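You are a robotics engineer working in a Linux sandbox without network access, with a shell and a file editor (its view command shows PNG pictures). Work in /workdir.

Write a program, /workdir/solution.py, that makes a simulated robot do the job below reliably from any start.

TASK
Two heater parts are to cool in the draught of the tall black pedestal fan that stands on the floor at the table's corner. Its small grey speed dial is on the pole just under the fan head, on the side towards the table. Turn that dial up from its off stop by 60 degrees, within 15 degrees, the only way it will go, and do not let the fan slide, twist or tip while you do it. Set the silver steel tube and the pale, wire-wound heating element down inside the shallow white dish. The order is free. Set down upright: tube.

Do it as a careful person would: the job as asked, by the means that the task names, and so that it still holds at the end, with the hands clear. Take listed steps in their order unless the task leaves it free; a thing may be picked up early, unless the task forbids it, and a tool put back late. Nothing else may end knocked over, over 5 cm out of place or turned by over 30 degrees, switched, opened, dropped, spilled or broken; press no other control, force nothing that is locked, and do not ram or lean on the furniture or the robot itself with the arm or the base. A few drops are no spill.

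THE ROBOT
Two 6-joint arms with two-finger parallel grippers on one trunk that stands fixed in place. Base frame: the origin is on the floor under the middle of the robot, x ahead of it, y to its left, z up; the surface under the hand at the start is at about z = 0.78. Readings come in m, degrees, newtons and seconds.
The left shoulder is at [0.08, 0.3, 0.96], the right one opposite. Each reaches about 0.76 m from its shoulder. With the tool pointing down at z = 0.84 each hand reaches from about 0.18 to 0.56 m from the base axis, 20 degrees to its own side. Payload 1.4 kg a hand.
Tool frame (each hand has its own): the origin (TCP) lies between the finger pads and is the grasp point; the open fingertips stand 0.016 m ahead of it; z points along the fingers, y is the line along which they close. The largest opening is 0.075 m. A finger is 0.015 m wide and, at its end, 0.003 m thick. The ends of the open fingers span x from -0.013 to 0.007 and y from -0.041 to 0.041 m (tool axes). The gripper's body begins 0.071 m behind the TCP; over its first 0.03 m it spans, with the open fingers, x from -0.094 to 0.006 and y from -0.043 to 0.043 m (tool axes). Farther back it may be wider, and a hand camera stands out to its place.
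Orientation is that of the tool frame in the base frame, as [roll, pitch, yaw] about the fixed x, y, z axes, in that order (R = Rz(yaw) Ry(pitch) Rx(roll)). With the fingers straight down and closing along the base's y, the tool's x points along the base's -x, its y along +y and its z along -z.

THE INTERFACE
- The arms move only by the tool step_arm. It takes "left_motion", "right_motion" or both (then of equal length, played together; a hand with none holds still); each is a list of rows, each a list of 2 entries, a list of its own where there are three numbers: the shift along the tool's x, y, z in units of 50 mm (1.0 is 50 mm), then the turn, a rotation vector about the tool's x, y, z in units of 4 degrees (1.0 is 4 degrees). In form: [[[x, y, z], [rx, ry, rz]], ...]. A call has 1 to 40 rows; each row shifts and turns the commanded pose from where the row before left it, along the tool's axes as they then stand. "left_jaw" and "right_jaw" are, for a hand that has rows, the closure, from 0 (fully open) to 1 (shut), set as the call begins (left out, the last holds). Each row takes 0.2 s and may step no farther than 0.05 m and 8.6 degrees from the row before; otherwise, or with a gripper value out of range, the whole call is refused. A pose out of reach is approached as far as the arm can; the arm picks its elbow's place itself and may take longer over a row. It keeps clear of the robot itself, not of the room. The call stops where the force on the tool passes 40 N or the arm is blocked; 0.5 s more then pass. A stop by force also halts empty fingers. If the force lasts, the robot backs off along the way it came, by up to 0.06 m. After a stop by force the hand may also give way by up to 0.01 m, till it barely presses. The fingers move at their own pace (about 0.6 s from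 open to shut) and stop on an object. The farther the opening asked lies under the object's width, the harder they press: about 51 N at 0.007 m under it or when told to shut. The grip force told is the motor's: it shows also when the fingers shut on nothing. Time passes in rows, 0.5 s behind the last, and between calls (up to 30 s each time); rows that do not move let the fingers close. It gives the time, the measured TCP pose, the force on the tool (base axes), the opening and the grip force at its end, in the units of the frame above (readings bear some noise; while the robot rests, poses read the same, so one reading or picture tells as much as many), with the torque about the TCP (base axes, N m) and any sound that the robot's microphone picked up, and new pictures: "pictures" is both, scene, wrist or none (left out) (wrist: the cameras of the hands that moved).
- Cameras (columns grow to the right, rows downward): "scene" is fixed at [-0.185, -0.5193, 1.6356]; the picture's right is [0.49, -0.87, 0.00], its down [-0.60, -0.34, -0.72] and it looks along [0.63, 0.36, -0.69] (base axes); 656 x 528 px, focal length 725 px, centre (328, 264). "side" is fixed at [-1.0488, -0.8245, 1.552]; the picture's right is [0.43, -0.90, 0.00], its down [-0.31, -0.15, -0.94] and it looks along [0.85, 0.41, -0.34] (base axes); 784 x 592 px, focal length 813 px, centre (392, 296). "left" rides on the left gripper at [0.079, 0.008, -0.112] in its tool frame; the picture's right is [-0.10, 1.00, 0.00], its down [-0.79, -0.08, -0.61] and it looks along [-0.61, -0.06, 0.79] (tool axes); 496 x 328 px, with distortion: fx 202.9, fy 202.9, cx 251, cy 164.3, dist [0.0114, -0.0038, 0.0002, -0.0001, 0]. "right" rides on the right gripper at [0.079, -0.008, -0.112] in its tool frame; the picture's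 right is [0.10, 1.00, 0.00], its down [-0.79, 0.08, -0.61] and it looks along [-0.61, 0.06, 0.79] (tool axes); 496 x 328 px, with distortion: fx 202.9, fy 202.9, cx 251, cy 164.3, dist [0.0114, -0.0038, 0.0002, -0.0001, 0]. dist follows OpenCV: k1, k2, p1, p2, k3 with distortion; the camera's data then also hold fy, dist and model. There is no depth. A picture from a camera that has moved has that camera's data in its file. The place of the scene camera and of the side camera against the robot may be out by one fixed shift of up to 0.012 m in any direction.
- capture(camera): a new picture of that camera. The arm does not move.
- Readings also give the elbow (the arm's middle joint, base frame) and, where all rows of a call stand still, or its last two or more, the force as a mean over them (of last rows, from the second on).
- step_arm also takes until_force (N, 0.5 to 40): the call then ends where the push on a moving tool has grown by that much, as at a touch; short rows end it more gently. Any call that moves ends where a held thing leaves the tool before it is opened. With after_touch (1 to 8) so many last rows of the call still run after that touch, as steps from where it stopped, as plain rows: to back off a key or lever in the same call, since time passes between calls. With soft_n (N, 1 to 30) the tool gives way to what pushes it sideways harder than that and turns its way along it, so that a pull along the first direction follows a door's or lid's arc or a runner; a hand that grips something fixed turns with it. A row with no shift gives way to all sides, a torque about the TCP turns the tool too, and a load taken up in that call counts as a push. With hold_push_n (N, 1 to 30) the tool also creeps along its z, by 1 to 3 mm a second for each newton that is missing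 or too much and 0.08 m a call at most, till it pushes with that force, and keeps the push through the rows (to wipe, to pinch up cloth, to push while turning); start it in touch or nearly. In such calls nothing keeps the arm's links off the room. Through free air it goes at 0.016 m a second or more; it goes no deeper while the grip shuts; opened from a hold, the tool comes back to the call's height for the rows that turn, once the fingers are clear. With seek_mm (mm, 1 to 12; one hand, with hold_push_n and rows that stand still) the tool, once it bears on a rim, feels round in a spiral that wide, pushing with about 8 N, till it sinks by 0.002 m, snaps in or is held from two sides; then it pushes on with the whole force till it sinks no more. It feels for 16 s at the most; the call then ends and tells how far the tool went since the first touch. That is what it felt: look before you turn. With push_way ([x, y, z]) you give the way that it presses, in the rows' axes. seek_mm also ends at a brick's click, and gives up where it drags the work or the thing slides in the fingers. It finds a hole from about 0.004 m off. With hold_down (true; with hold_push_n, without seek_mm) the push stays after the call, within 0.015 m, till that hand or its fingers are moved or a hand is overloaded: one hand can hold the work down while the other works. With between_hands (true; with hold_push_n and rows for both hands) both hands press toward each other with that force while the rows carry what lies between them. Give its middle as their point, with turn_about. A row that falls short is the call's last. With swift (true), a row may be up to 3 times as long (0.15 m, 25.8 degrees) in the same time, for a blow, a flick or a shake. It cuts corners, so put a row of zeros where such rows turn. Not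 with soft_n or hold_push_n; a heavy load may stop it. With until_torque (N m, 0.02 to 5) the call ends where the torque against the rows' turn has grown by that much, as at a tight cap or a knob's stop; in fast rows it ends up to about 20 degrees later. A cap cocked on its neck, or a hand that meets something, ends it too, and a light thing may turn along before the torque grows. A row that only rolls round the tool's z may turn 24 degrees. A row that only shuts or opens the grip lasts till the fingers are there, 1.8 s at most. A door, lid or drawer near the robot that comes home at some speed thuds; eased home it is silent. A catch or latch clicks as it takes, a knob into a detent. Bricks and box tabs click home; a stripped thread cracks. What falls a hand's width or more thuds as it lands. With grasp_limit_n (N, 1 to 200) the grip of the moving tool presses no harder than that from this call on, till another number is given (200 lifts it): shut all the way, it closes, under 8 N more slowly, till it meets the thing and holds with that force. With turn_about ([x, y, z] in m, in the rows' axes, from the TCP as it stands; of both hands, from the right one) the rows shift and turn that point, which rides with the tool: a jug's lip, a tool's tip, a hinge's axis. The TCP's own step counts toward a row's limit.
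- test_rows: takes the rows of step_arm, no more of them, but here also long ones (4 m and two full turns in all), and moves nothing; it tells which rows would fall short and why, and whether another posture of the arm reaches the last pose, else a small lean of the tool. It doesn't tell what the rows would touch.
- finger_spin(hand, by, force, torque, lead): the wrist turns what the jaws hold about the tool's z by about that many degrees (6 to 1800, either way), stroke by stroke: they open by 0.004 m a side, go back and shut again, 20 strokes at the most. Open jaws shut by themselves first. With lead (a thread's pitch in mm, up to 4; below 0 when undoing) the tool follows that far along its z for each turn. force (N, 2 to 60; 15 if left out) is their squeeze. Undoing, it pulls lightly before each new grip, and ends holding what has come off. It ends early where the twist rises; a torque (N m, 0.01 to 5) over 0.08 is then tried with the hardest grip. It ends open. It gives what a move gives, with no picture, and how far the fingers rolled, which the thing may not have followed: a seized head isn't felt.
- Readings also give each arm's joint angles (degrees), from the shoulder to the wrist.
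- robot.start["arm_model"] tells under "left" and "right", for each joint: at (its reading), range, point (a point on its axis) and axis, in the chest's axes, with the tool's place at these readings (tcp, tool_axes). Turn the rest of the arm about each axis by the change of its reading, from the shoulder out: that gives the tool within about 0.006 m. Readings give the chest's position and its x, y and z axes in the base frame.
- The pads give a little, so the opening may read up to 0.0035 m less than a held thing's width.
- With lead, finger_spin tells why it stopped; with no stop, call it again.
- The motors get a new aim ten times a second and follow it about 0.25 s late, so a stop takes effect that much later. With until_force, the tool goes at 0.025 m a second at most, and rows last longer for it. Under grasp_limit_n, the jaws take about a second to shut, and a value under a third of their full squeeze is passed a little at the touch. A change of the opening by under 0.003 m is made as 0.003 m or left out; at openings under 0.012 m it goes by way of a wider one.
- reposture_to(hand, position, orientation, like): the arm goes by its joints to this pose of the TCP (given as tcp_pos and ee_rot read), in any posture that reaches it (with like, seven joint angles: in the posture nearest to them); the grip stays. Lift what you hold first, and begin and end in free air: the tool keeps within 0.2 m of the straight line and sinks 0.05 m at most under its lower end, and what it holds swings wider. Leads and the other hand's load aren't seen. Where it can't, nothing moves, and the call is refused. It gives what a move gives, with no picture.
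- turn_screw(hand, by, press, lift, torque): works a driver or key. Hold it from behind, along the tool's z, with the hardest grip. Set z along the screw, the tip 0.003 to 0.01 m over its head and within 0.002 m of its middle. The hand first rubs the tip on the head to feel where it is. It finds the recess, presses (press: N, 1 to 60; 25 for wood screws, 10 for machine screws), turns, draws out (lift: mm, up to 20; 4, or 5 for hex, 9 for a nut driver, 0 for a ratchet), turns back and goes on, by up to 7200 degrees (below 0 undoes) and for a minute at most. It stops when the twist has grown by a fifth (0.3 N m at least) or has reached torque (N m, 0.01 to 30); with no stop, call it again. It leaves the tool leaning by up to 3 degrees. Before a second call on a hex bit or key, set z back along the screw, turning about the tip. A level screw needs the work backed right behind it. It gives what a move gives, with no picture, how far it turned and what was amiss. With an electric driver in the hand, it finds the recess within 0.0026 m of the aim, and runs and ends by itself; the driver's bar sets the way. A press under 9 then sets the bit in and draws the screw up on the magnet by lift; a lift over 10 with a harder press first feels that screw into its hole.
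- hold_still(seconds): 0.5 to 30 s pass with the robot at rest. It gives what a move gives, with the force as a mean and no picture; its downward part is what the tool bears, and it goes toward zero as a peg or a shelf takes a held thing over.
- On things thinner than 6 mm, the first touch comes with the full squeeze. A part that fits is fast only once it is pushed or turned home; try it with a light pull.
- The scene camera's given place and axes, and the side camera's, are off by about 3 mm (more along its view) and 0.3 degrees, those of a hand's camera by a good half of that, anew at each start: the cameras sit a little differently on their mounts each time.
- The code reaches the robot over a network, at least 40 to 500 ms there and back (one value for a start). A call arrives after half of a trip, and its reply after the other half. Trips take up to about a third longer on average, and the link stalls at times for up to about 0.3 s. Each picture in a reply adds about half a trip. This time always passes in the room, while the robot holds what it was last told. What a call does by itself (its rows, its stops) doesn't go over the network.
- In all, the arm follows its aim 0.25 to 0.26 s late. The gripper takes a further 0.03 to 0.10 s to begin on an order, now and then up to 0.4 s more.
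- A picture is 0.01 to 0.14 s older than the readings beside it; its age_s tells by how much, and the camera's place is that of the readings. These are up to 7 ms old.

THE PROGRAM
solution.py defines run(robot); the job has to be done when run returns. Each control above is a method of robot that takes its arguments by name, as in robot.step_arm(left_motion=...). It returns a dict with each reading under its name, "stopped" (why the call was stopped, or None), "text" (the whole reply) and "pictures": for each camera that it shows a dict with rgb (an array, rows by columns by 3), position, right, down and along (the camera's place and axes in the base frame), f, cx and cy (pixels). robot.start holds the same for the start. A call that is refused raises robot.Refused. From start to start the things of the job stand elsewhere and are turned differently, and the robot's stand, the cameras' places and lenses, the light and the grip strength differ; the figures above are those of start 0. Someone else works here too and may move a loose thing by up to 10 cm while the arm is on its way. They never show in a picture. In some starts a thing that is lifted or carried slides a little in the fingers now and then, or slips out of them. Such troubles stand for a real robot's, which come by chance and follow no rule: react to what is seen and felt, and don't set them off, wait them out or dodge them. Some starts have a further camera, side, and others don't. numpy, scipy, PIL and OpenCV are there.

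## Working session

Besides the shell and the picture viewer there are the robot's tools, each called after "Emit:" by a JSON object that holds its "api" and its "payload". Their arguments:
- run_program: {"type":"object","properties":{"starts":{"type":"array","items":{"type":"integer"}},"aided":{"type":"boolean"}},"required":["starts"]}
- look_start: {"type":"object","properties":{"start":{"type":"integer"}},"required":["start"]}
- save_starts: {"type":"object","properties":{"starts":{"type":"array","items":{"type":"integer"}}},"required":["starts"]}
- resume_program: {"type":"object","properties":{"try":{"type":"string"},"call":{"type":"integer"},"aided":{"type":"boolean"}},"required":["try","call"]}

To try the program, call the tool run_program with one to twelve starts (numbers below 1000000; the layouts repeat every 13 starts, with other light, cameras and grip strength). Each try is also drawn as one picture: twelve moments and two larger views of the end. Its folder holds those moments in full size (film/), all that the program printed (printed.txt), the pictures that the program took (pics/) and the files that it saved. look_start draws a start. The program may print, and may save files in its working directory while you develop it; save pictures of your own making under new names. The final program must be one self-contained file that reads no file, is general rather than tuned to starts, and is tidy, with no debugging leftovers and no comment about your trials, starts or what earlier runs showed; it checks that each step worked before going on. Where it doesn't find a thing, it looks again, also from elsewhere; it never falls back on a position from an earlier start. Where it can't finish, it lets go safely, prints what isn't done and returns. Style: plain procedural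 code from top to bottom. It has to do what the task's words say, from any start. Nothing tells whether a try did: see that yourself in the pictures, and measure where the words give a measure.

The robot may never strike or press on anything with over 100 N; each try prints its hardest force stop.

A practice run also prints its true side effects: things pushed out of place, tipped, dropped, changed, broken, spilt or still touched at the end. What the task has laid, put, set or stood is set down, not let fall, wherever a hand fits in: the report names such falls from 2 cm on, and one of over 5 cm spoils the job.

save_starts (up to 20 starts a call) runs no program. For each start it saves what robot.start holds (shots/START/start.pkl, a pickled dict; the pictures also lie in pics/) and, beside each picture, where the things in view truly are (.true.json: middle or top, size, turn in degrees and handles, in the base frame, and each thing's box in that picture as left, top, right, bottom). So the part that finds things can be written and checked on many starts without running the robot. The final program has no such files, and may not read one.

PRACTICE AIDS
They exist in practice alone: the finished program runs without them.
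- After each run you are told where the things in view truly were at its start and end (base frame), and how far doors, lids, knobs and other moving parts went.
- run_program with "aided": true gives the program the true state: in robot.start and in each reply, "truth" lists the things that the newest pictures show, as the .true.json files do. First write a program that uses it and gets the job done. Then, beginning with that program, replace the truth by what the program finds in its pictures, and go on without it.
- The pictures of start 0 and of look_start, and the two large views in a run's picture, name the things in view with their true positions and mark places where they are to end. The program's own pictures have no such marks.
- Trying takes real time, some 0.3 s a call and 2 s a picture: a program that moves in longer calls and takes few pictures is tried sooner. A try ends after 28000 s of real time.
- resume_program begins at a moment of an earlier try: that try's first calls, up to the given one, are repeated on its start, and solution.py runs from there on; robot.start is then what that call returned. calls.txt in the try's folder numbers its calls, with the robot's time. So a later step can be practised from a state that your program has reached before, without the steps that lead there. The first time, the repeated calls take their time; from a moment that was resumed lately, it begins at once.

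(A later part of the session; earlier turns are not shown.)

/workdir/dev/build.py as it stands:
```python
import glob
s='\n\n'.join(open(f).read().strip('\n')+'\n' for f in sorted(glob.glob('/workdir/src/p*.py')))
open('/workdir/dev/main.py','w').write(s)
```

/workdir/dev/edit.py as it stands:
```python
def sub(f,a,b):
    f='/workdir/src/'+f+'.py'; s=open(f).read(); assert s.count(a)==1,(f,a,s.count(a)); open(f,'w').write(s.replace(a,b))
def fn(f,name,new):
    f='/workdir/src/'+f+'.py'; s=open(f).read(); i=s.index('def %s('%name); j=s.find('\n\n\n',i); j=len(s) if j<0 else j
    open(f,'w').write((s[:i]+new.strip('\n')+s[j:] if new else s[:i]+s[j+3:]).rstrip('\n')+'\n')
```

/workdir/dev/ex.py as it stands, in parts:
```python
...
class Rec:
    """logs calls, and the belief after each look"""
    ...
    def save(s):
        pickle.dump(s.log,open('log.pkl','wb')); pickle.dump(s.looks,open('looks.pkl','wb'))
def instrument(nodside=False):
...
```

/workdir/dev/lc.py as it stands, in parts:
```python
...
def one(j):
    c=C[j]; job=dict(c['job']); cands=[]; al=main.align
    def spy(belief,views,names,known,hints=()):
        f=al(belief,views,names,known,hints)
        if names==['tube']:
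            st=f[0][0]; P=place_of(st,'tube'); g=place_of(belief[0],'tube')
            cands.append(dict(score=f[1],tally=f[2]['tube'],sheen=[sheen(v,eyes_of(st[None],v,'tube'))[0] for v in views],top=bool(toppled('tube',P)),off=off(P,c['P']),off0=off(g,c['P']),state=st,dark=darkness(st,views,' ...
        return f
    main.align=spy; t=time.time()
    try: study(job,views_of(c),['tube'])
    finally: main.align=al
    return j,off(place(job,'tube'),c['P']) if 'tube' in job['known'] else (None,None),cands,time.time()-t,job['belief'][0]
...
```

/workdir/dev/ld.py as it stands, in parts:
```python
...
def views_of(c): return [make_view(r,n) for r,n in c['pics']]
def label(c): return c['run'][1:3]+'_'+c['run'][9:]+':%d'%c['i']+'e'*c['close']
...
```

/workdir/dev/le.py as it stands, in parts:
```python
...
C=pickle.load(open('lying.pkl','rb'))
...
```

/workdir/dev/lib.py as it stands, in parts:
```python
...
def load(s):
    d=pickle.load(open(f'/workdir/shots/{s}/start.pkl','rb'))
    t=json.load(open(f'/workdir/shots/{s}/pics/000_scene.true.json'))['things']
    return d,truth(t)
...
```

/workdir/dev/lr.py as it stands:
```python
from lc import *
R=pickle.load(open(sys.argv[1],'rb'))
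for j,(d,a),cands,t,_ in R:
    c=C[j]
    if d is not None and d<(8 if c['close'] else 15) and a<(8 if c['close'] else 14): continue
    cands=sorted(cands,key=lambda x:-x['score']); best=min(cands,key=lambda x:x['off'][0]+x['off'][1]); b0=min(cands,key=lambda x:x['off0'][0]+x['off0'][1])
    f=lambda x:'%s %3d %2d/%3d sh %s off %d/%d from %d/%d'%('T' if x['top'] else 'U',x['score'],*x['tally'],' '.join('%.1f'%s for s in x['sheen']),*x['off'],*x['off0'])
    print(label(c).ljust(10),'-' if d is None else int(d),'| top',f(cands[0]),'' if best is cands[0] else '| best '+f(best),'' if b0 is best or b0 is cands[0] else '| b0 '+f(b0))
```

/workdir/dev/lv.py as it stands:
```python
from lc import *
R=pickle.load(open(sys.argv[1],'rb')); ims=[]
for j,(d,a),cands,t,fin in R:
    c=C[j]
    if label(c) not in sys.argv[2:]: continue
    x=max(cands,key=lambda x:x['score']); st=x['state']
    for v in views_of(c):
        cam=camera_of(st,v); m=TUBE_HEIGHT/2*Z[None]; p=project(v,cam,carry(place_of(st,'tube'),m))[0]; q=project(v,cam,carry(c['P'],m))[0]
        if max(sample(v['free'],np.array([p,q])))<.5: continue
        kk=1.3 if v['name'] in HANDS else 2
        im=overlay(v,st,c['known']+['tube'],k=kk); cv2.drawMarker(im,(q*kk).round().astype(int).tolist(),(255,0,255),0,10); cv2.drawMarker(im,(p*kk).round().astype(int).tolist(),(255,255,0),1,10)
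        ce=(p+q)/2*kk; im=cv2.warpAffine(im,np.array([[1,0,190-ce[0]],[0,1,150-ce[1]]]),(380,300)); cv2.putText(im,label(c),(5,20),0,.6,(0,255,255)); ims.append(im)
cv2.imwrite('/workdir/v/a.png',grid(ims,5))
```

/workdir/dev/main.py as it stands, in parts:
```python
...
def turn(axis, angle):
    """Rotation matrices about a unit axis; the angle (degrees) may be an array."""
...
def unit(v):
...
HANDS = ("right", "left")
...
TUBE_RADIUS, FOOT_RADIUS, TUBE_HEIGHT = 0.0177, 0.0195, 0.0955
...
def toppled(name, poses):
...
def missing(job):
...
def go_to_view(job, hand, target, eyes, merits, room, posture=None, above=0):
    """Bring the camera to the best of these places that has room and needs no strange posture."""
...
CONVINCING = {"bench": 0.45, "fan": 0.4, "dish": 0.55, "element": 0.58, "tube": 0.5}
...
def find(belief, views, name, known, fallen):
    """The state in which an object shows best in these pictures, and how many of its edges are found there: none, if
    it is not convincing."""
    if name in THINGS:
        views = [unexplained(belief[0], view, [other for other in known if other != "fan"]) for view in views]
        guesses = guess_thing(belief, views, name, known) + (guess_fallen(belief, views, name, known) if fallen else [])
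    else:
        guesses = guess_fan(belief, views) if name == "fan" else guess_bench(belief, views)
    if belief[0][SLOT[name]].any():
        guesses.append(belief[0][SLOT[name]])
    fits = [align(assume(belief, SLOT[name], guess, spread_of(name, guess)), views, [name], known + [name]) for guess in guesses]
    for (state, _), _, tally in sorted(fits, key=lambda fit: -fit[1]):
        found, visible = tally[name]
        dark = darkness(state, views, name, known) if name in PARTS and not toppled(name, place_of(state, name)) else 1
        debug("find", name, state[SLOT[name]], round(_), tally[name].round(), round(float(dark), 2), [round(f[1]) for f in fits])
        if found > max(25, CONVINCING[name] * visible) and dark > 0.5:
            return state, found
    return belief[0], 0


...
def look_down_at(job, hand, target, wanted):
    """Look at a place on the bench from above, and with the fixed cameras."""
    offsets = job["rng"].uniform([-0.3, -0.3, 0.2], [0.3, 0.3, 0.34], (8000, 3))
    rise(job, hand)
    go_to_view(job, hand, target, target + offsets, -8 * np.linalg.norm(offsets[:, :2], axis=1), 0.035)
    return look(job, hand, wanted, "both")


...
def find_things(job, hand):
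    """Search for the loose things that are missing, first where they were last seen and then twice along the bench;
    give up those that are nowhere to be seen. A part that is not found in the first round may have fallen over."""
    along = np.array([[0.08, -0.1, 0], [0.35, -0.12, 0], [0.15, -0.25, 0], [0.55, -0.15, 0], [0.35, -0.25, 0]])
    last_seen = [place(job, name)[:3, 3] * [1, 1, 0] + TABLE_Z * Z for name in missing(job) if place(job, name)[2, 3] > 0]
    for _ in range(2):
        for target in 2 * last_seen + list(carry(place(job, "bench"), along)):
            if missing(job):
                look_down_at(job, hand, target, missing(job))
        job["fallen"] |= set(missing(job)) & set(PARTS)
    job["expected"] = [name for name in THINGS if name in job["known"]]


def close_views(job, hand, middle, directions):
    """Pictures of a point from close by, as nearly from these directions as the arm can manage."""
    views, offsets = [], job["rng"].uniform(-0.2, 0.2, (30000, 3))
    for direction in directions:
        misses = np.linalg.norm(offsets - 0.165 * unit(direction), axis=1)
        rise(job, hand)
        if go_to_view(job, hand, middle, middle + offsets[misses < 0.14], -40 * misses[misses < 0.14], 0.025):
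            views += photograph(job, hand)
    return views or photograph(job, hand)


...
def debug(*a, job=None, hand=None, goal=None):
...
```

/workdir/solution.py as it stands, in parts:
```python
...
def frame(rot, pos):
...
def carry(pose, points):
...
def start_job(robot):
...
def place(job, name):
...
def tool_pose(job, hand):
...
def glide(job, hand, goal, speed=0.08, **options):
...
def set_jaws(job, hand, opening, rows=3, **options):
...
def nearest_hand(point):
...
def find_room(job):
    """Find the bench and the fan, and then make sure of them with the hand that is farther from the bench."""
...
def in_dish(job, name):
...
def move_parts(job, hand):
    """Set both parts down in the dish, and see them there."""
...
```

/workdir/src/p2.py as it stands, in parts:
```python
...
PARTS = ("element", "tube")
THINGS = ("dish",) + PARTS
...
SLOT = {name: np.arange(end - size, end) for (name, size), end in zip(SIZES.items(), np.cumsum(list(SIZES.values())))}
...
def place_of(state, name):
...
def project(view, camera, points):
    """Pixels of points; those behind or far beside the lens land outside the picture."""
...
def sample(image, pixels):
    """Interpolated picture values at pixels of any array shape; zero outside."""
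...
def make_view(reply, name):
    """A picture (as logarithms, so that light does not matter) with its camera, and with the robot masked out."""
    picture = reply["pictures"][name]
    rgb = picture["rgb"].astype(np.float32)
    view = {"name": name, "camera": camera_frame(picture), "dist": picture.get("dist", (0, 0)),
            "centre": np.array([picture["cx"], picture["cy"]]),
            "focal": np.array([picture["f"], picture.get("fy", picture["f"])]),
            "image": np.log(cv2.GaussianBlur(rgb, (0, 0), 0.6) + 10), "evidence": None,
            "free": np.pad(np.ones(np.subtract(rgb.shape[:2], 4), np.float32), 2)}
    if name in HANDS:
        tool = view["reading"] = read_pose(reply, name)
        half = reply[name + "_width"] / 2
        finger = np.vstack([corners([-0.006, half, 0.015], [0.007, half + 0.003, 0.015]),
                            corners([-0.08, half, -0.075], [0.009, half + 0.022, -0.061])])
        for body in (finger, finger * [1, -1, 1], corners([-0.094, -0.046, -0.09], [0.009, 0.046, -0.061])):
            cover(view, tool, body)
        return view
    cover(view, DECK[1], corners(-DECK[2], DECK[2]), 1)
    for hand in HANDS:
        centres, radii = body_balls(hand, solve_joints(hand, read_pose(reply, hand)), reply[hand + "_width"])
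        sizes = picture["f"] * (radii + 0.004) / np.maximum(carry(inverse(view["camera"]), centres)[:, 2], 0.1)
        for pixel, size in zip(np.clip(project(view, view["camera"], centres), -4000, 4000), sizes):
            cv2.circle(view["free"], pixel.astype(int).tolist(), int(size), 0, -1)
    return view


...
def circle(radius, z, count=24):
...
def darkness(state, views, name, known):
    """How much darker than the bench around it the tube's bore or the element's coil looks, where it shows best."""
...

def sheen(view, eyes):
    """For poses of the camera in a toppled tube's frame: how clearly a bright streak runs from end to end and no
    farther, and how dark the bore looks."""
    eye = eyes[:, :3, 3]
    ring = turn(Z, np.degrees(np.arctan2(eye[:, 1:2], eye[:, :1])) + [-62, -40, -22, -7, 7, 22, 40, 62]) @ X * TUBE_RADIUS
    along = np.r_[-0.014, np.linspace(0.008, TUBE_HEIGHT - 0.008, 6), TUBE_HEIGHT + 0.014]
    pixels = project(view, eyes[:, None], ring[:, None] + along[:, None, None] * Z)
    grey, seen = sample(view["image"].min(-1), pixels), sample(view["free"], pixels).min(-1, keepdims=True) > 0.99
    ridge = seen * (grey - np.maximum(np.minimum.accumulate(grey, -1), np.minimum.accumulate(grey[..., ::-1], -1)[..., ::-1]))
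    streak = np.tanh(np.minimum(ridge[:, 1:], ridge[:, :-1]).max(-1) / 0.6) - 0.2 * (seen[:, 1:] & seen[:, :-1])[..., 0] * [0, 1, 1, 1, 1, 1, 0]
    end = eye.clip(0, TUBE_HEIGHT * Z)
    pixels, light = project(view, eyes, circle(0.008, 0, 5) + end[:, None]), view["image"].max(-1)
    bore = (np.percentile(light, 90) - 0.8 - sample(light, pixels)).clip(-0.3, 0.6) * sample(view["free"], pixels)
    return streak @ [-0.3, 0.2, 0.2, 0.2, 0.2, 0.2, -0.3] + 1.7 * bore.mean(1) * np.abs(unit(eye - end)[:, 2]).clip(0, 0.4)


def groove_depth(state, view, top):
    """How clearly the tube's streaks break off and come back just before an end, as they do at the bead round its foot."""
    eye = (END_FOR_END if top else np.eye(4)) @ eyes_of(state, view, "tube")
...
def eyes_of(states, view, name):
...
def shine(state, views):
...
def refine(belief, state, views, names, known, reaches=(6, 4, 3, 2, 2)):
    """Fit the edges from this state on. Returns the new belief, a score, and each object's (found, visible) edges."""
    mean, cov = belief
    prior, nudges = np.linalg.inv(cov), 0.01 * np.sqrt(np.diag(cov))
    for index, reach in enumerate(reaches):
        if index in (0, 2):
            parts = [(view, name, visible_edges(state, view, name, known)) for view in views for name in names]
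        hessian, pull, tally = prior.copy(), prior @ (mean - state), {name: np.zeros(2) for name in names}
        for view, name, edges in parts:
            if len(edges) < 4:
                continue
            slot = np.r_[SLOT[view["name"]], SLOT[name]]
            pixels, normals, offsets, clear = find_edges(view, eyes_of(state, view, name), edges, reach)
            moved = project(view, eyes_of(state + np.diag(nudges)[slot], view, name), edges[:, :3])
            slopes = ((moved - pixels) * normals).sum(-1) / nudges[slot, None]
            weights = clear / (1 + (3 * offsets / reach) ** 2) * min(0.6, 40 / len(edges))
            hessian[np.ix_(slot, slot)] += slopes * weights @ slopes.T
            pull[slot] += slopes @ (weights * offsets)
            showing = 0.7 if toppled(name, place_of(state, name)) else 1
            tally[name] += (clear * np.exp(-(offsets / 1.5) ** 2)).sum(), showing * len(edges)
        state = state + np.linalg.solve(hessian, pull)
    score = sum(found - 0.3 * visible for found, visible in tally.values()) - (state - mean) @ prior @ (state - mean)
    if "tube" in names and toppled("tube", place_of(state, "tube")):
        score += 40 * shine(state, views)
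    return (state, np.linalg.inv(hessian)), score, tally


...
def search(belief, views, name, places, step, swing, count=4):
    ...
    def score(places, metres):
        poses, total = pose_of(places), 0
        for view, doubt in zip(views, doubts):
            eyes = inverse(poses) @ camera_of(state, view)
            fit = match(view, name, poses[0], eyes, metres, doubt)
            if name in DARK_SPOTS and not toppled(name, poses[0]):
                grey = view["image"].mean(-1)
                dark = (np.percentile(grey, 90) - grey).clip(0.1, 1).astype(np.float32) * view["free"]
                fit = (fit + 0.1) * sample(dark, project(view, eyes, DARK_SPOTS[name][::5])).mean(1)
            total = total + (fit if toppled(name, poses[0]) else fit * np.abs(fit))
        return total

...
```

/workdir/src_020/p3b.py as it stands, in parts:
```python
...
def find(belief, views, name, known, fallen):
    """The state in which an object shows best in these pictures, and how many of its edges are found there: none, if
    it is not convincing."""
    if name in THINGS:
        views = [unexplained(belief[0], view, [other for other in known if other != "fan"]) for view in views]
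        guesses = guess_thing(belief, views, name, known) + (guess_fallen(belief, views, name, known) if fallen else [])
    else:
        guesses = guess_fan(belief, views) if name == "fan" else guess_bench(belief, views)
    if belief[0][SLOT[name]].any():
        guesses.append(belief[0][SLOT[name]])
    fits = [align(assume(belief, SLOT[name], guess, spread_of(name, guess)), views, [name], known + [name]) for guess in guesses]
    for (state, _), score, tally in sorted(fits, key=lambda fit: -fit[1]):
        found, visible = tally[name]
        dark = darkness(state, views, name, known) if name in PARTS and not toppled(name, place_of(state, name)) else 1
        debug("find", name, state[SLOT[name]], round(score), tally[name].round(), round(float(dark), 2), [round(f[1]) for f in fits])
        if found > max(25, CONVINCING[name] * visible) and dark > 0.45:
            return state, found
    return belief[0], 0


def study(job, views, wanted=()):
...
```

View /workdir/v/a.png

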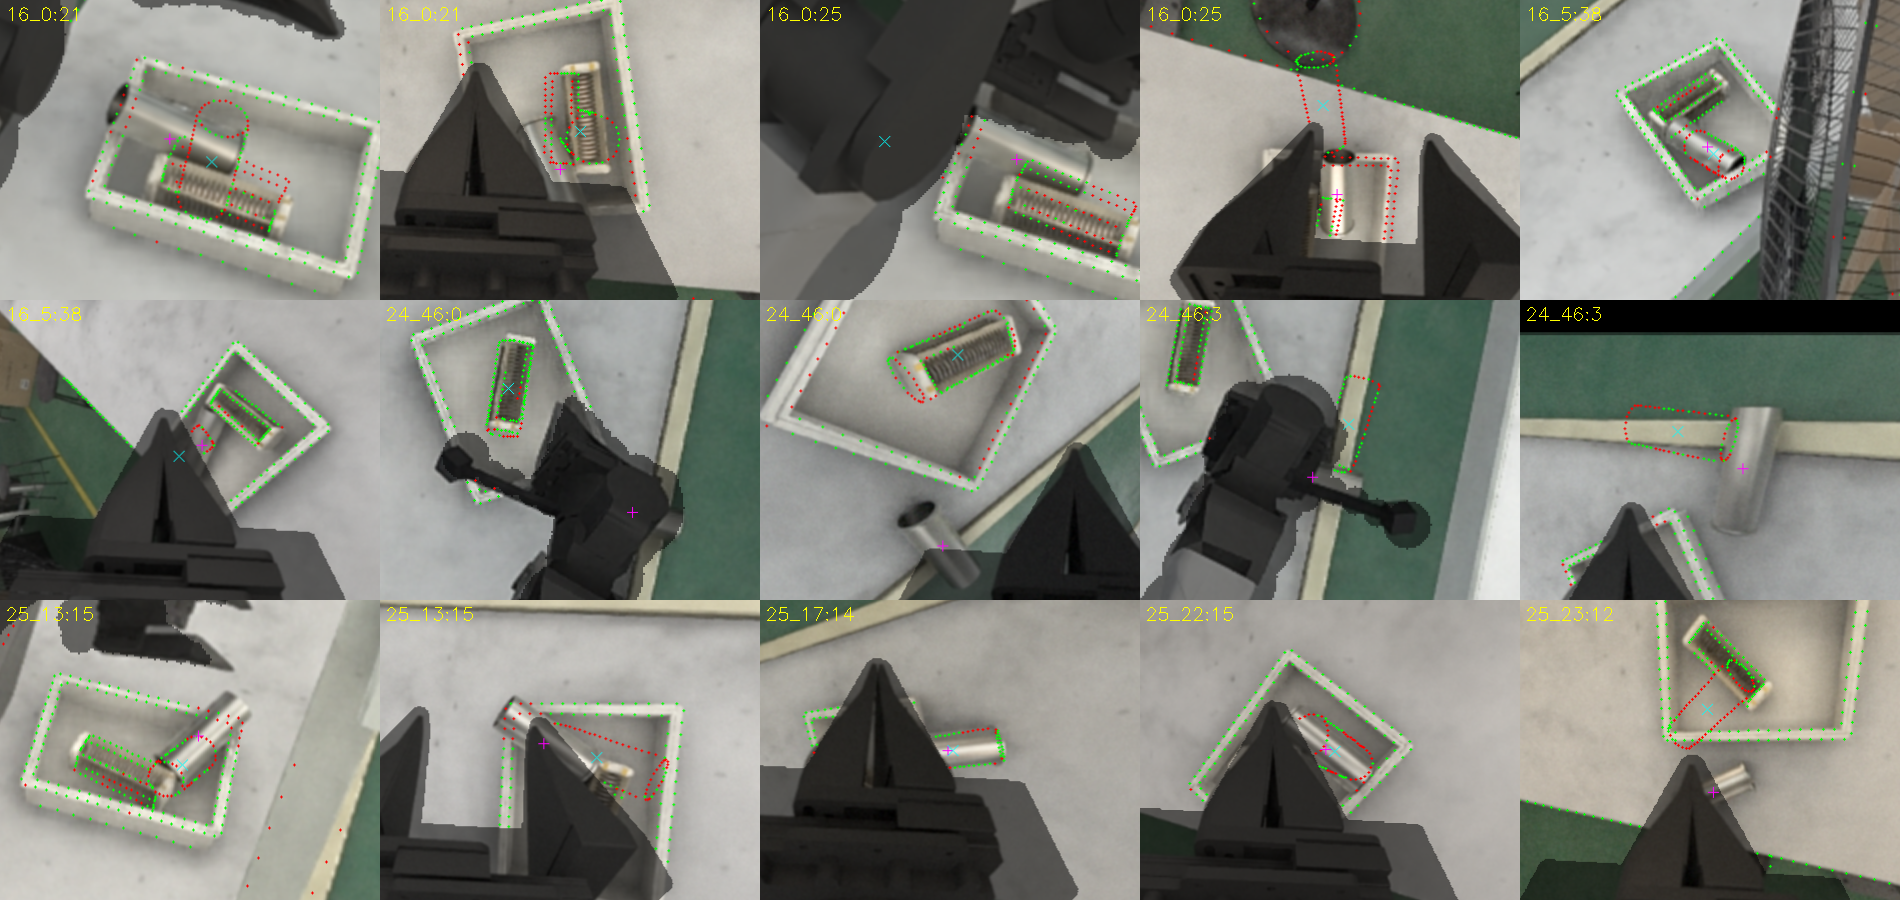

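```bash
cd /workdir/dev; cat > lr2.py <<'E'
from lc import *
R=pickle.load(open(sys.argv[1],'rb'))
for close in (False,True):
    T=[];F=[]
    for j,(d,a),cands,t,_ in R:
        c=C[j]
        if c['close']!=close: continue
        cands=sorted([x for x in cands if x['top']],key=lambda x:-x['score'])
        t=[x for x in cands if x['off'][0]<12 and x['off'][1]<12][:1]; f=[x for x in cands if x['off'][0]>60][:1]
        g=lambda x:(round(x['score']),int(x['tally'][0]),round(x['tally'][0]/max(x['tally'][1],1),2),round(sum(x['sheen']),2),label(c))
        T+=[g(x) for x in t]; F+=[g(x) for x in f]
    print('close',close,len(T),len(F)); print('T',' '.join('%d,%d,%.2f,%.2f[%s]'%x for x in sorted(T)[:16])); print('F',' '.join('%d,%d,%.2f,%.2f[%s]'%x for x in sorted(F)[::-1][:16]))
E
python lr2.py /tmp/r1.pkl
```

```text
close False 72 68
T 21,22,0.71,0.27[25_17:14] 22,35,0.72,0.06[24_46:3] 23,28,1.00,0.11[25_21:16] 25,23,0.70,0.37[25_22:15] 28,33,0.59,0.43[16_5:19] 29,24,0.49,0.52[16_5:27] 30,27,0.65,0.43[25_15:13] 31,22,0.78,0.48[16_12:7] 33,32,0.70,0.38[25_20:14] 34,18,0.58,0.64[25_22:12] 34,36,1.05,0.21[25_15:14] 35,26,0.68,0.52[25_23:13] 36,41,0.97,0.22[25_21:12] 37,33,0.59,0.62[16_5:60] 39,27,0.82,0.53[25_23:15] 39,45,0.87,0.25[25_13:13]
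F 59,71,0.76,0.41[24_46:0] 42,58,0.72,0.58[24_46:16] 42,24,0.75,0.73[16_5:60] 38,0,0.00,0.95[16_5:49] 37,48,0.66,0.28[25_16:13] 35,7,1.05,0.76[25_16:15] 32,0,0.00,0.80[25_16:16] 31,7,1.05,0.64[25_16:12] 30,0,0.09,0.78[16_5:38] 28,18,0.64,0.48[25_16:14] 28,8,0.18,0.84[16_5:19] 27,15,0.37,0.62[16_12:7] 26,27,0.91,0.19[25_13:15] 26,21,0.30,0.65[25_23:13] 26,16,0.97,0.41[25_19:15] 26,15,0.89,0.41[25_19:13]
close True 44 32
T 12,20,0.62,0.07[24_46:20e] 16,25,0.64,0.09[16_5:42e] 35,40,0.47,0.54[24_46:25e] 41,52,0.48,0.56[16_5:62e] 47,51,0.47,0.80[24_46:2e] 52,58,0.43,1.02[24_46:5e] 52,66,0.50,0.67[16_5:22e] 52,69,0.56,0.53[16_0:27e] 58,34,0.80,0.90[16_12:10e] 68,74,0.49,0.98[24_46:12e] 73,69,0.49,1.23[24_46:18e] 75,58,0.43,1.49[24_46:15e] 82,103,0.69,0.97[25_20:17e] 85,78,0.59,1.24[25_13:18e] 90,75,0.47,1.67[24_46:11e] 93,95,0.69,1.12[25_13:17e]
F 72,62,0.63,0.99[16_0:23e] 65,54,0.39,1.52[24_46:15e] 51,29,0.34,1.22[25_14:24e] 45,46,0.31,1.39[24_46:5e] 42,56,0.41,1.09[24_46:25e] 42,20,0.67,0.76[24_46:11e] 39,67,0.46,0.77[24_46:2e] 38,37,0.68,0.55[15_10:9e] 36,15,0.60,0.71[25_17:18e] 33,28,0.58,0.49[25_21:18e] 33,26,0.87,0.43[25_24:17e] 31,29,0.49,0.52[16_0:27e] 31,25,0.78,0.46[16_8:22e] 31,22,0.86,0.42[25_21:17e] 30,21,0.55,0.51[25_16:17e] 29,31,0.62,0.32[25_14:23e]
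```

```bash
cd /workdir/dev; sed -e "s/x=max(cands,key=lambda x:x\['score'\])/x=max([x for x in cands if x['off'][0]>60 and x['top']],key=lambda x:x['score'])/; s/ce=(p+q)\/2\*kk/ce=p*kk/; s/max(sample(v\['free'\],np.array(\[p,q\])))/max(sample(v['free'],np.array([p,p+8,p-8])))/; s/cv2.putText(im,label(c),/cv2.putText(im,label(c)+' %.1f'%sheen(v,eyes_of(st[None],v,'tube'))[0],/" lv.py > lv2.py; python lv2.py /tmp/r1.pkl 24_46:16 25_16:13 16_0:23e 24_46:15e 25_14:24e 15_10:9e 25_13:15
```

```text
(no output)
```

View /workdir/v/a.png

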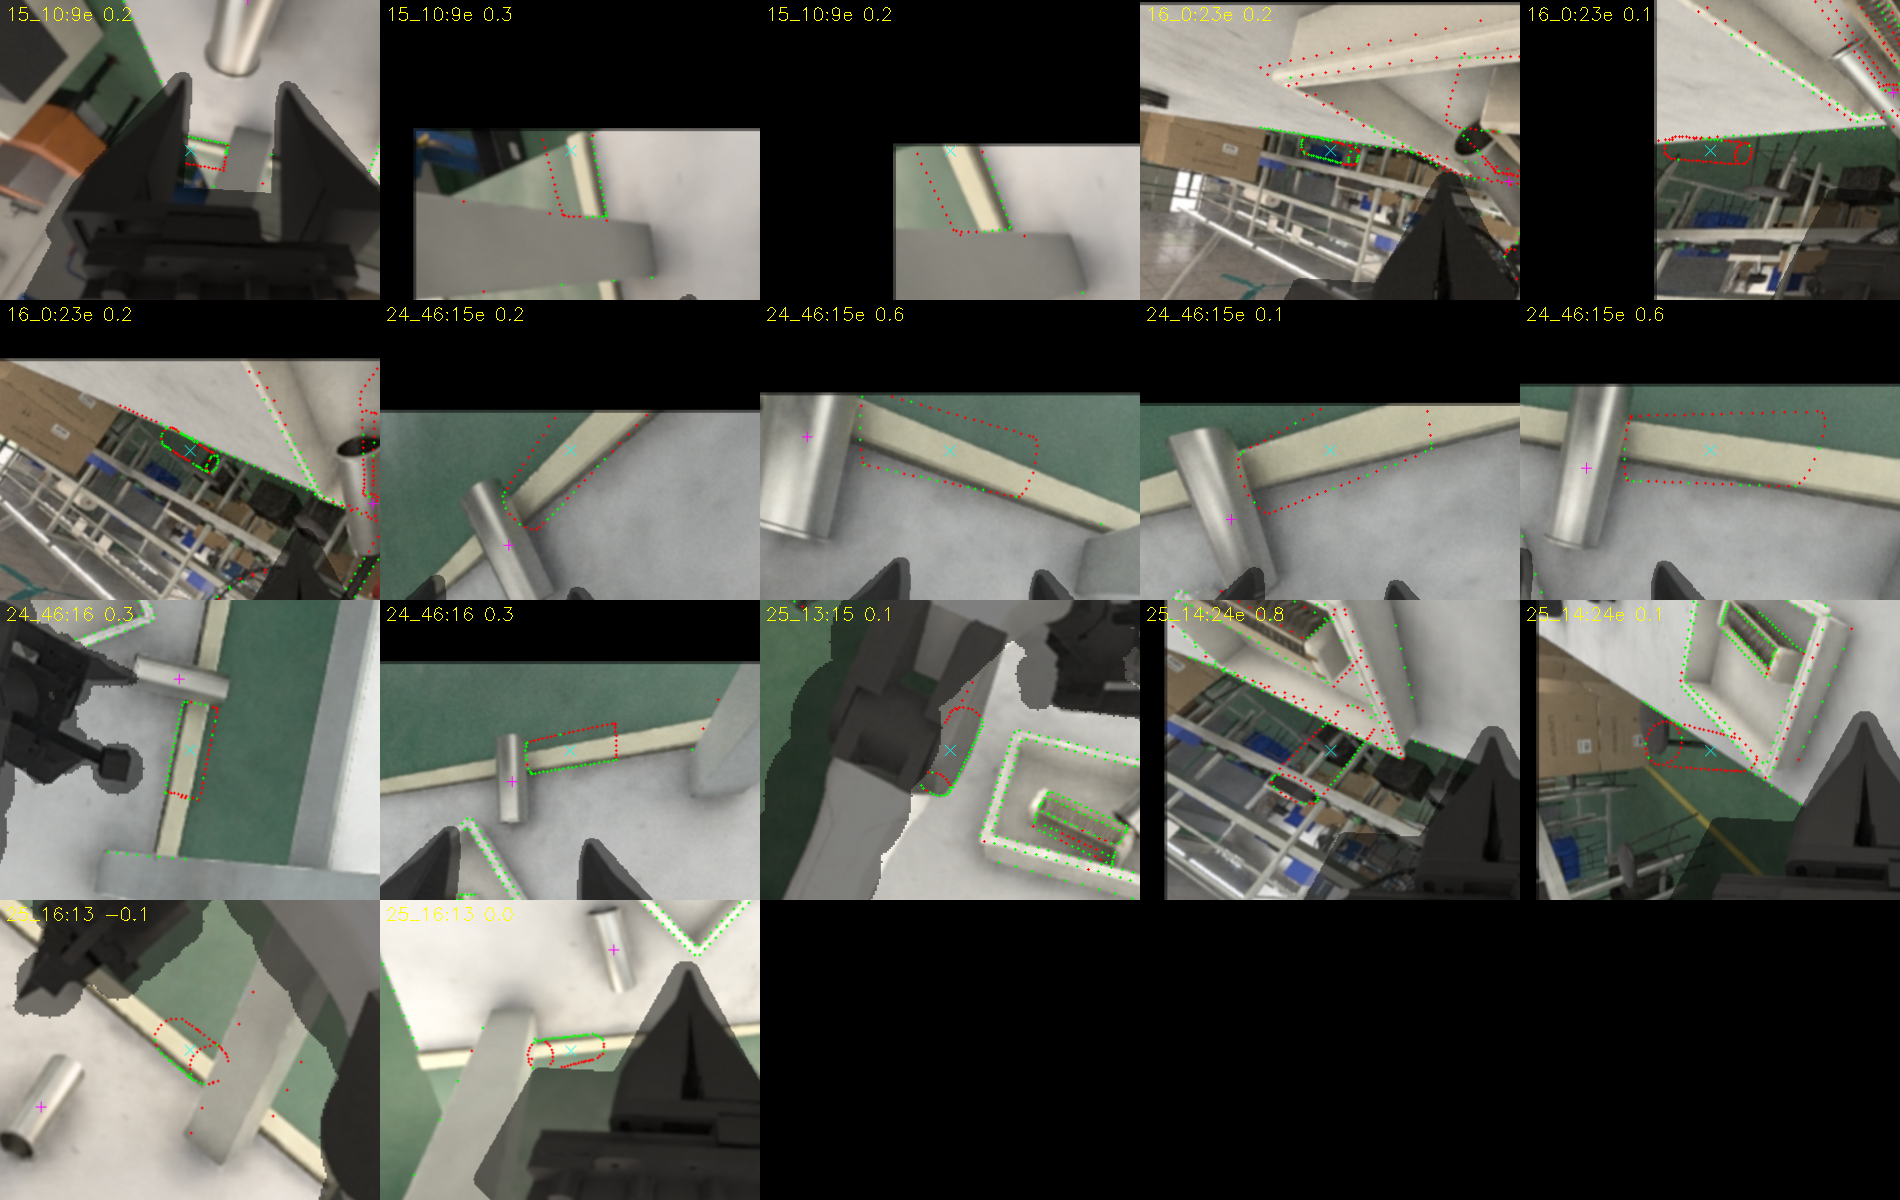

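```bash
cd /workdir/dev; cat > lk.py <<'E'
from lc import *
R=pickle.load(open('/tmp/r1.pkl','rb'))
def chroma(v):
    im=v['image']; g=im.mean(-1); t=im-g[...,None]; pale=g>np.percentile(g,80)
    t=t-np.median(t[pale],0); return t
def pts(v,eyes):
    eye=eyes[:,:3,3]
    ring=turn(Z,np.degrees(np.arctan2(eye[:,1:2],eye[:,:1]))+[-62,-40,-22,-7,7,22,40,62])@X*TUBE_RADIUS
    px=project(v,eyes[:,None],ring[:,None]+np.linspace(0.008,TUBE_HEIGHT-0.008,6)[:,None,None]*Z)[0]
    ok=sample(v['free'],px).min(-1)>.99; t=sample(chroma(v),px)[ok]
    return np.c_[np.ptp(t,axis=-1).max(-1),(t[...,1]*1.5).max(-1),np.ptp(t-t.mean(1,keepdims=True),axis=-1).max(-1)]
T=[];F=[]
for j,_,cands,t,_ in R:
    c=C[j]; cands=sorted([x for x in cands if x['top']],key=lambda x:-x['score'])
    t=[x for x in cands if x['off'][0]<8 and x['off'][1]<8][:1]; f=[x for x in cands if x['off'][0]>60 and sum(x['sheen'])>.4][:1]
    for v in views_of(c):
        for l,xs in((T,t),(F,f)):
            for x in xs: l.append(pts(v,eyes_of(x['state'][None],v,'tube')))
for l in(T,F): print(np.percentile(np.vstack(l),[10,25,50,75,90,97],axis=0).T.round(2))
E
python lk.py
```

```text
[[0.06 0.07 0.09 0.11 0.14 0.18]
 [0.02 0.02 0.02 0.03 0.04 0.09]
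 [0.02 0.03 0.05 0.07 0.09 0.11]]
[[0.04 0.08 0.22 0.32 0.38 0.44]
 [0.01 0.05 0.15 0.25 0.3  0.32]
 [0.03 0.05 0.14 0.23 0.3  0.36]]
```

```bash
cd /workdir/dev; cat > e7.py <<'E'
from edit import *
fn('p2','sheen','''
def sheen(view, eyes):
    """For poses of the camera in a toppled tube's frame: how clearly a colourless bright streak runs from end to end
    and no farther, and how dark the bore looks."""
    eye = eyes[:, :3, 3]
    ring = turn(Z, np.degrees(np.arctan2(eye[:, 1:2], eye[:, :1])) + [-62, -40, -22, -7, 7, 22, 40, 62]) @ X * TUBE_RADIUS
    along = np.r_[-0.014, np.linspace(0.008, TUBE_HEIGHT - 0.008, 6), TUBE_HEIGHT + 0.014]
    pixels = project(view, eyes[:, None], ring[:, None] + along[:, None, None] * Z)
    (red, green, blue), seen = (sample(view["image"], pixels) - view["pale"]).T, sample(view["free"], pixels).T.min(0) > 0.99
    ridge = blue - np.maximum(np.minimum.accumulate(blue), np.minimum.accumulate(blue[::-1])[::-1])
    ridge *= seen & ((2 * green - red - blue).max(0) < 0.16)
    streak = np.tanh(np.minimum(ridge[:, 1:], ridge[:, :-1]).max(0) / 0.6)
    end = eye.clip(0, TUBE_HEIGHT * Z)
    pixels = project(view, eyes, circle(0.008, 0, 5) + end[:, None])
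    bore = ((view["pale"] - sample(view["image"], pixels)).min(-1) - 0.8).clip(-0.3, 0.6) * sample(view["free"], pixels)
    bore = 1.7 * bore.mean(1) * np.abs(unit(eye - end)[:, 2]).clip(0, 0.4)
    return 0.2 * streak[1:-1].sum(0) - 0.3 * (streak[0] + streak[-1]) - 0.033 * seen[1:-1].sum(0) + bore
''')
fn('p2','shine','')
sub('p2','''    if "tube" in names and toppled("tube", place_of(state, "tube")):
        score += 40 * shine(state, views)
''','''    for view, name, edges in parts:
        if toppled(name, place_of(state, name)):
            score += 2 * min(len(edges), 20) * sheen(view, eyes_of(state[None], view, name))[0]
''')
sub('p2','''    if name in HANDS:
        tool = view''','''    view["pale"] = np.percentile(view["image"][::4, ::4], 90, (0, 1))
    if name in HANDS:
        tool = view''')
sub('p2','''                grey = view["image"].mean(-1)
                dark = (np.percentile(grey, 90) - grey).clip(0.1, 1).astype(np.float32) * view["free"]
''','''                dark = (view["pale"] - view["image"]).mean(-1).clip(0.1, 1).astype(np.float32) * view["free"]
''')
sub('p3b','''    for (state, _), _, tally in sorted(fits, key=lambda fit: -fit[1]):
        found, visible = tally[name]
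        dark = darkness(state, views, name, known) if name in PARTS and not toppled(name, place_of(state, name)) else 1
        debug("find", name, state[SLOT[name]], round(_), tally[name].round(), round(float(dark), 2), [round(f[1]) for f in fits])
        if found > max(25, CONVINCING[name] * visible) and dark > 0.5:
            return state, found
''','''    for (state, _), score, tally in sorted(fits, key=lambda fit: -fit[1]):
        found, visible = tally[name]
        debug("find", name, state[SLOT[name]], round(score), tally[name].round(), [round(f[1]) for f in fits])
        if toppled(name, place_of(state, name)):
            if found > max(18, 0.38 * visible) and score > 25:
                return state, found
        elif found > max(25, CONVINCING[name] * visible) and (name not in PARTS or darkness(state, views, name, known) > 0.5):
            return state, found
''')
E
python e7.py; python build.py; export OMP_NUM_THREADS=1 OPENBLAS_NUM_THREADS=1; python lc.py /tmp/r2.pkl > /tmp/le2.txt 2>&1; cat /tmp/le2.txt
```

```text
Still running in the background as job /tmp/bash_jobs.1000/d30d96681adc (pid 9756).
```

```bash
cat /tmp/le2.txt; cd /workdir/dev; python lr.py /tmp/r2.pkl | cut -c1-170; python lr2.py /tmp/r2.pkl
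```

```text
014_start10 0:1 2e:2 6:1 12:1 14e:1 15:1 21:2 23e:0
015_start10 0:1 2e:2 9e:1
016_start0 21:- 23e:F397/50 25:- 27e:5
016_start12 7:0 10e:1 25:1 41:2 49e:4 57:2 75:1 79e:2
016_start5 19:8 22e:3 27:12 38:F36/31 42e:-* 49:F151/86* 60:4 62e:5
016_start8 13:0 15e:1 22e:3
024_start46 0:F191/85* 2e:4 3:-* 5e:5 9:4 11e:5 12e:5 15e:-* 16:4 18e:5 20e:-* 23:4 25e:N4/8*
025_start13 12:5 13:F49/54 14:7 15:F29/41 16:5 17e:7 18e:7
025_start14 18:2 19:2 20:2 21:2 22:2 23e:3 24e:2
025_start15 12:5 13:9 14:6 15:5 16:5 17e:7 18e:4
025_start16 12:0 13:1 14:2 15:1 16:1 17e:2 18e:2
025_start17 12:2 13:3 14:F22/31* 15:4 16:3 17e:3 18e:5
025_start19 12:4 13:4 14:1 15:5 16:3 17e:2 18e:3
025_start20 12:5 13:4 14:8 15:2 16:5 17e:N7/10* 18e:3
025_start21 12:4 13:4 14:4 15:4 16:-* 17e:1 18e:2
025_start22 12:11 13:N14/17* 14:8 15:F40/57* 16:1 17e:0 18e:3
025_start23 12:- 13:10 14:10 15:2 16:10 17e:2 18e:3
025_start24 12:0 13:0 14:0 15:0 16:0 17e:2 18e:0
[((False, '-'), 5), ((False, 'FALSE'), 7), ((False, 'near'), 1), ((False, 'ok'), 66), ((True, '-'), 3), ((True, 'FALSE'), 1), ((True, 'near'), 2), ((True, 'ok'), 39)] time 11.7
16_0:21    - | top T  12  7/ 26 sh 0.3 0.0 off 28/57 from 31/55 | best T   8 12/ 29 sh 0.2 0.0 off 23/53 from 30/49 
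16_0:23e   397 | top T  62 54/ 97 sh 0.0 0.3 0.2 0.4 off 395/49 from 391/50 | best T  43 61/102 sh -0.1 0.2 0.2 0.1 off 54/43 from 61/39 
16_0:25    - | top T  19 16/ 38 sh 0.0 0.4 off 97/17 from 96/15 | best T   7 20/ 33 sh -0.0 -0.1 off 31/52 from 34/50 
16_5:38    36 | top T  31 19/ 37 sh 0.6 -0.0 off 36/36 from 35/33  
16_5:42e   - | top T  16 19/ 34 sh 0.2 off 2/0 from 2/0  
16_5:49    151 | top T  30 20/ 17 sh 0.4 0.0 off 150/87 from 150/89 | best T   2 14/ 33 sh 0.2 -0.1 off 5/13 from 24/16 
24_46:0    191 | top T  60 71/ 94 sh 0.1 0.4 off 191/86 from 189/88 | best T  29 28/ 39 sh 0.0 0.4 off 9/10 from 9/7 
24_46:3    - | top T  24 35/ 49 sh 0.0 0.1 off 4/6 from 4/6  
24_46:15e  - | top T  49 42/146 sh 0.3 0.3 0.1 0.5 off 20/6 from 20/6 | best T  47 55/139 sh 0.3 0.3 0.1 0.2 off 7/6 from 10/6 | b0 T  49 58/154 sh 0.4 0.2 0.0 0.4 off 10
24_46:20e  - | top T  10 19/ 32 sh 0.0 0.0 0.0 off 4/6 from 7/8  | b0 T   9 16/ 32 sh 0.0 0.1 0.0 off 4/6 from 5/8
24_46:25e  4 | top T  29 36/ 86 sh 0.0 0.2 0.3 off 4/9 from 6/7 | best T  29 36/ 86 sh 0.0 0.2 0.3 off 4/9 from 6/7 | b0 T  16 35/ 87 sh 0.0 0.2 0.1 off 5/10 from 5/5
25_13:13   49 | top T  31 26/ 65 sh 0.6 0.0 off 51/55 from 48/58 | best T  24 32/ 62 sh 0.4 -0.1 off 28/43 from 27/45 
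25_13:15   29 | top T  33 30/ 66 sh 0.7 -0.0 off 40/49 from 31/48  | b0 T  33 31/ 67 sh 0.7 -0.0 off 41/50 from 31/47
25_17:14   22 | top T  26 31/ 40 sh 0.0 0.2 off 22/31 from 24/31 | best T  18 20/ 30 sh 0.0 0.3 off 7/7 from 6/8 | b0 T  22 21/ 27 sh 0.0 0.3 off 7/10 from 4/7
25_20:17e  7 | top T  54 75/138 sh 0.2 0.2 0.1 0.1 off 7/10 from 8/11 | best T  50 77/149 sh 0.2 0.3 0.1 0.1 off 3/9 from 6/11 
25_21:16   - | top T  21 27/ 28 sh 0.0 0.1 off 4/4 from 8/5  
25_22:13   14 | top T  39 34/ 51 sh 0.0 0.6 off 18/22 from 19/22 | best T  39 30/ 46 sh 0.0 0.6 off 3/1 from 6/1 
25_22:15   40 | top T  29 24/ 46 sh 0.1 0.4 off 34/61 from 34/62 | best T  22 20/ 28 sh 0.0 0.4 off 7/0 from 5/8 
25_23:12   - | top T  20 21/ 37 sh 0.1 0.2 off 96/26 from 95/24 | best T  19 21/ 37 sh 0.1 0.2 off 93/27 from 92/26 
close False 72 66
T 21,27,0.96,0.08[25_21:16] 22,21,0.76,0.26[25_17:14] 23,17,0.70,0.38[25_22:15] 24,35,0.72,0.11[24_46:3] 27,25,0.47,0.51[16_5:19] 27,28,0.60,0.35[25_15:13] 28,25,0.50,0.52[16_5:27] 30,24,0.78,0.43[16_12:7] 30,28,0.71,0.36[24_46:0] 31,36,1.05,0.18[25_15:14] 34,18,0.57,0.64[25_22:12] 35,26,0.69,0.51[25_23:13] 37,42,0.98,0.20[25_21:12] 38,27,0.82,0.53[25_23:15] 38,31,0.67,0.52[25_20:14] 38,33,0.61,0.61[16_5:60]
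F 60,71,0.76,0.44[24_46:0] 30,20,1.19,0.37[16_5:49] 25,24,0.57,0.39[16_12:57] 25,16,0.96,0.40[25_19:13] 25,15,1.04,0.36[25_19:15] 25,13,0.94,0.41[25_19:16] 24,25,0.87,0.17[25_13:16] 24,20,0.39,0.51[25_16:14] 23,18,0.40,0.68[16_5:19] 23,12,0.89,0.38[25_19:12] 23,12,0.80,0.37[25_13:12] 22,19,0.27,0.66[25_15:16] 22,16,1.00,0.29[25_13:13] 22,10,0.67,0.78[16_5:60] 22,9,1.04,0.61[25_16:16] 21,22,0.79,0.20[25_13:15]
close True 44 32
T 10,19,0.60,0.05[24_46:20e] 16,19,0.58,0.18[16_5:42e] 29,36,0.42,0.49[24_46:25e] 39,51,0.46,0.66[24_46:2e] 41,43,0.42,0.74[16_5:62e] 42,61,0.46,0.68[24_46:5e] 49,58,0.38,0.98[24_46:15e] 52,66,0.45,0.78[24_46:12e] 52,68,0.50,0.64[16_5:22e] 53,70,0.49,0.66[24_46:18e] 54,75,0.54,0.55[25_20:17e] 57,67,0.42,1.01[24_46:11e] 58,34,0.80,0.90[16_12:10e] 65,83,0.65,0.52[16_0:27e] 83,83,0.64,1.01[25_13:18e] 90,95,0.69,1.04[25_13:17e]
F 62,54,0.56,0.93[16_0:23e] 43,44,0.51,0.76[25_14:24e] 40,46,0.48,0.56[25_20:17e] 31,31,0.58,0.41[25_17:18e] 30,22,0.83,0.42[16_8:22e] 29,25,0.79,0.34[25_24:17e] 29,21,0.84,0.41[25_16:17e] 28,31,0.63,0.31[25_14:23e] 27,20,0.75,0.39[16_0:27e] 26,21,0.36,0.58[24_46:11e] 22,16,0.57,0.36[25_23:17e] 22,16,0.26,0.65[25_16:18e] 22,15,0.61,0.37[25_13:17e] 21,19,0.78,0.25[14_10:23e] 20,32,0.61,0.29[25_13:18e] 20,28,0.86,0.05[25_23:18e]
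```

```bash
cd /workdir/dev; cat > e8.py <<'E'
from edit import *
sub('p3b','''    go_to_view(job, hand, target, target + offsets, -8 * np.linalg.norm(offsets[:, :2], axis=1), 0.035)''',
'''    go_to_view(job, hand, target, target + offsets, -8 * np.linalg.norm(offsets[:, :2], axis=1), 0.035, above=12 * bool(job["fallen"]))''')
sub('p3b','''-40 * misses[misses < 0.14], 0.025):''','''-40 * misses[misses < 0.14], 0.025, above=12):''')
sub('p3b','''look_down_at(job, hand, target, missing(job))''','''look_down_at(job, hand, target, THINGS)''')
E
python e8.py; python build.py; sed -i "s/try: study(job,views_of(c),\['tube'\])/try: study(job,views_of(c),['tube'] if c['close'] else THINGS)/" lc.py; export OMP_NUM_THREADS=1 OPENBLAS_NUM_THREADS=1; python lc.py /tmp/r3.pkl 16_0 24_46:0 25_13 25_22 25_15; python - <<'E'
import pickle,sys
sys.path.insert(0,'/workdir/dev')
from le import *
for c in C:
    if label(c)=='24_46:0': print(c['known'],c['job']['known'])
E
```

```text
016_start0 21:N24/3 23e:F397/50 25:- 27e:5
024_start46 0:9
025_start13 12:5 13:F49/54 14:7 15:F29/41 16:5 17e:7 18e:7
025_start15 12:5 13:9 14:6 15:5 16:5 17e:7 18e:4
025_start22 12:11 13:N14/17* 14:8 15:F40/57* 16:1 17e:0 18e:3
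[((False, '-'), 1), ((False, 'FALSE'), 3), ((False, 'near'), 2), ((False, 'ok'), 12), ((True, 'FALSE'), 1), ((True, 'ok'), 7)] time 11.6
['bench', 'fan', 'dish', 'element'] ['bench', 'fan', 'dish']
```

```bash
cd /workdir/dev; cat > solution_topple.py <<'E'
import sys; sys.path.insert(0,'/workdir/dev')
from ex import *
def run(robot):
    """rehearsal only: let the tube topple once, then recover"""
    robot=Rec(robot); instrument(); job=start_job(robot)
    rng=np.random.default_rng(int(job['reply']['pictures']['right']['rgb'].sum())%100000); f=rng.uniform(.1,1.2)
    follow0=main.follow
    def follow(job,hand,poses,speed=0.1,**o):
        if job['held']=='tube' and len(poses)==25:
            i=int(np.clip(f*25,2,25)); follow0(job,hand,poses[:i],speed)
            main.follow=follow0; debug('INJECT',f)
            a=rng.uniform(0,6.28); now=tool_pose(job,hand)
            glide(job,hand,frame(turn(np.array([np.cos(a),np.sin(a),0]),24)@now[:3,:3],now[:3,3]-.005*Z))
            set_jaws(job,hand,.065,4); set_jaws(job,hand,0,4); return 'dropped'
        return follow0(job,hand,poses,speed,**o)
    main.follow=follow
    try:
        find_room(job); hand=nearest_hand(carry(place(job,'bench'),np.array([[0.3,-0.18,0]]))[0])
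        move_parts(job,hand); print([bool(in_dish(job,n)) for n in PARTS])
    except Exception: traceback.print_exc(file=sys.stdout)
    finally: robot.save()
E
cp solution_topple.py ../solution.py
```

```text
(no output)
```

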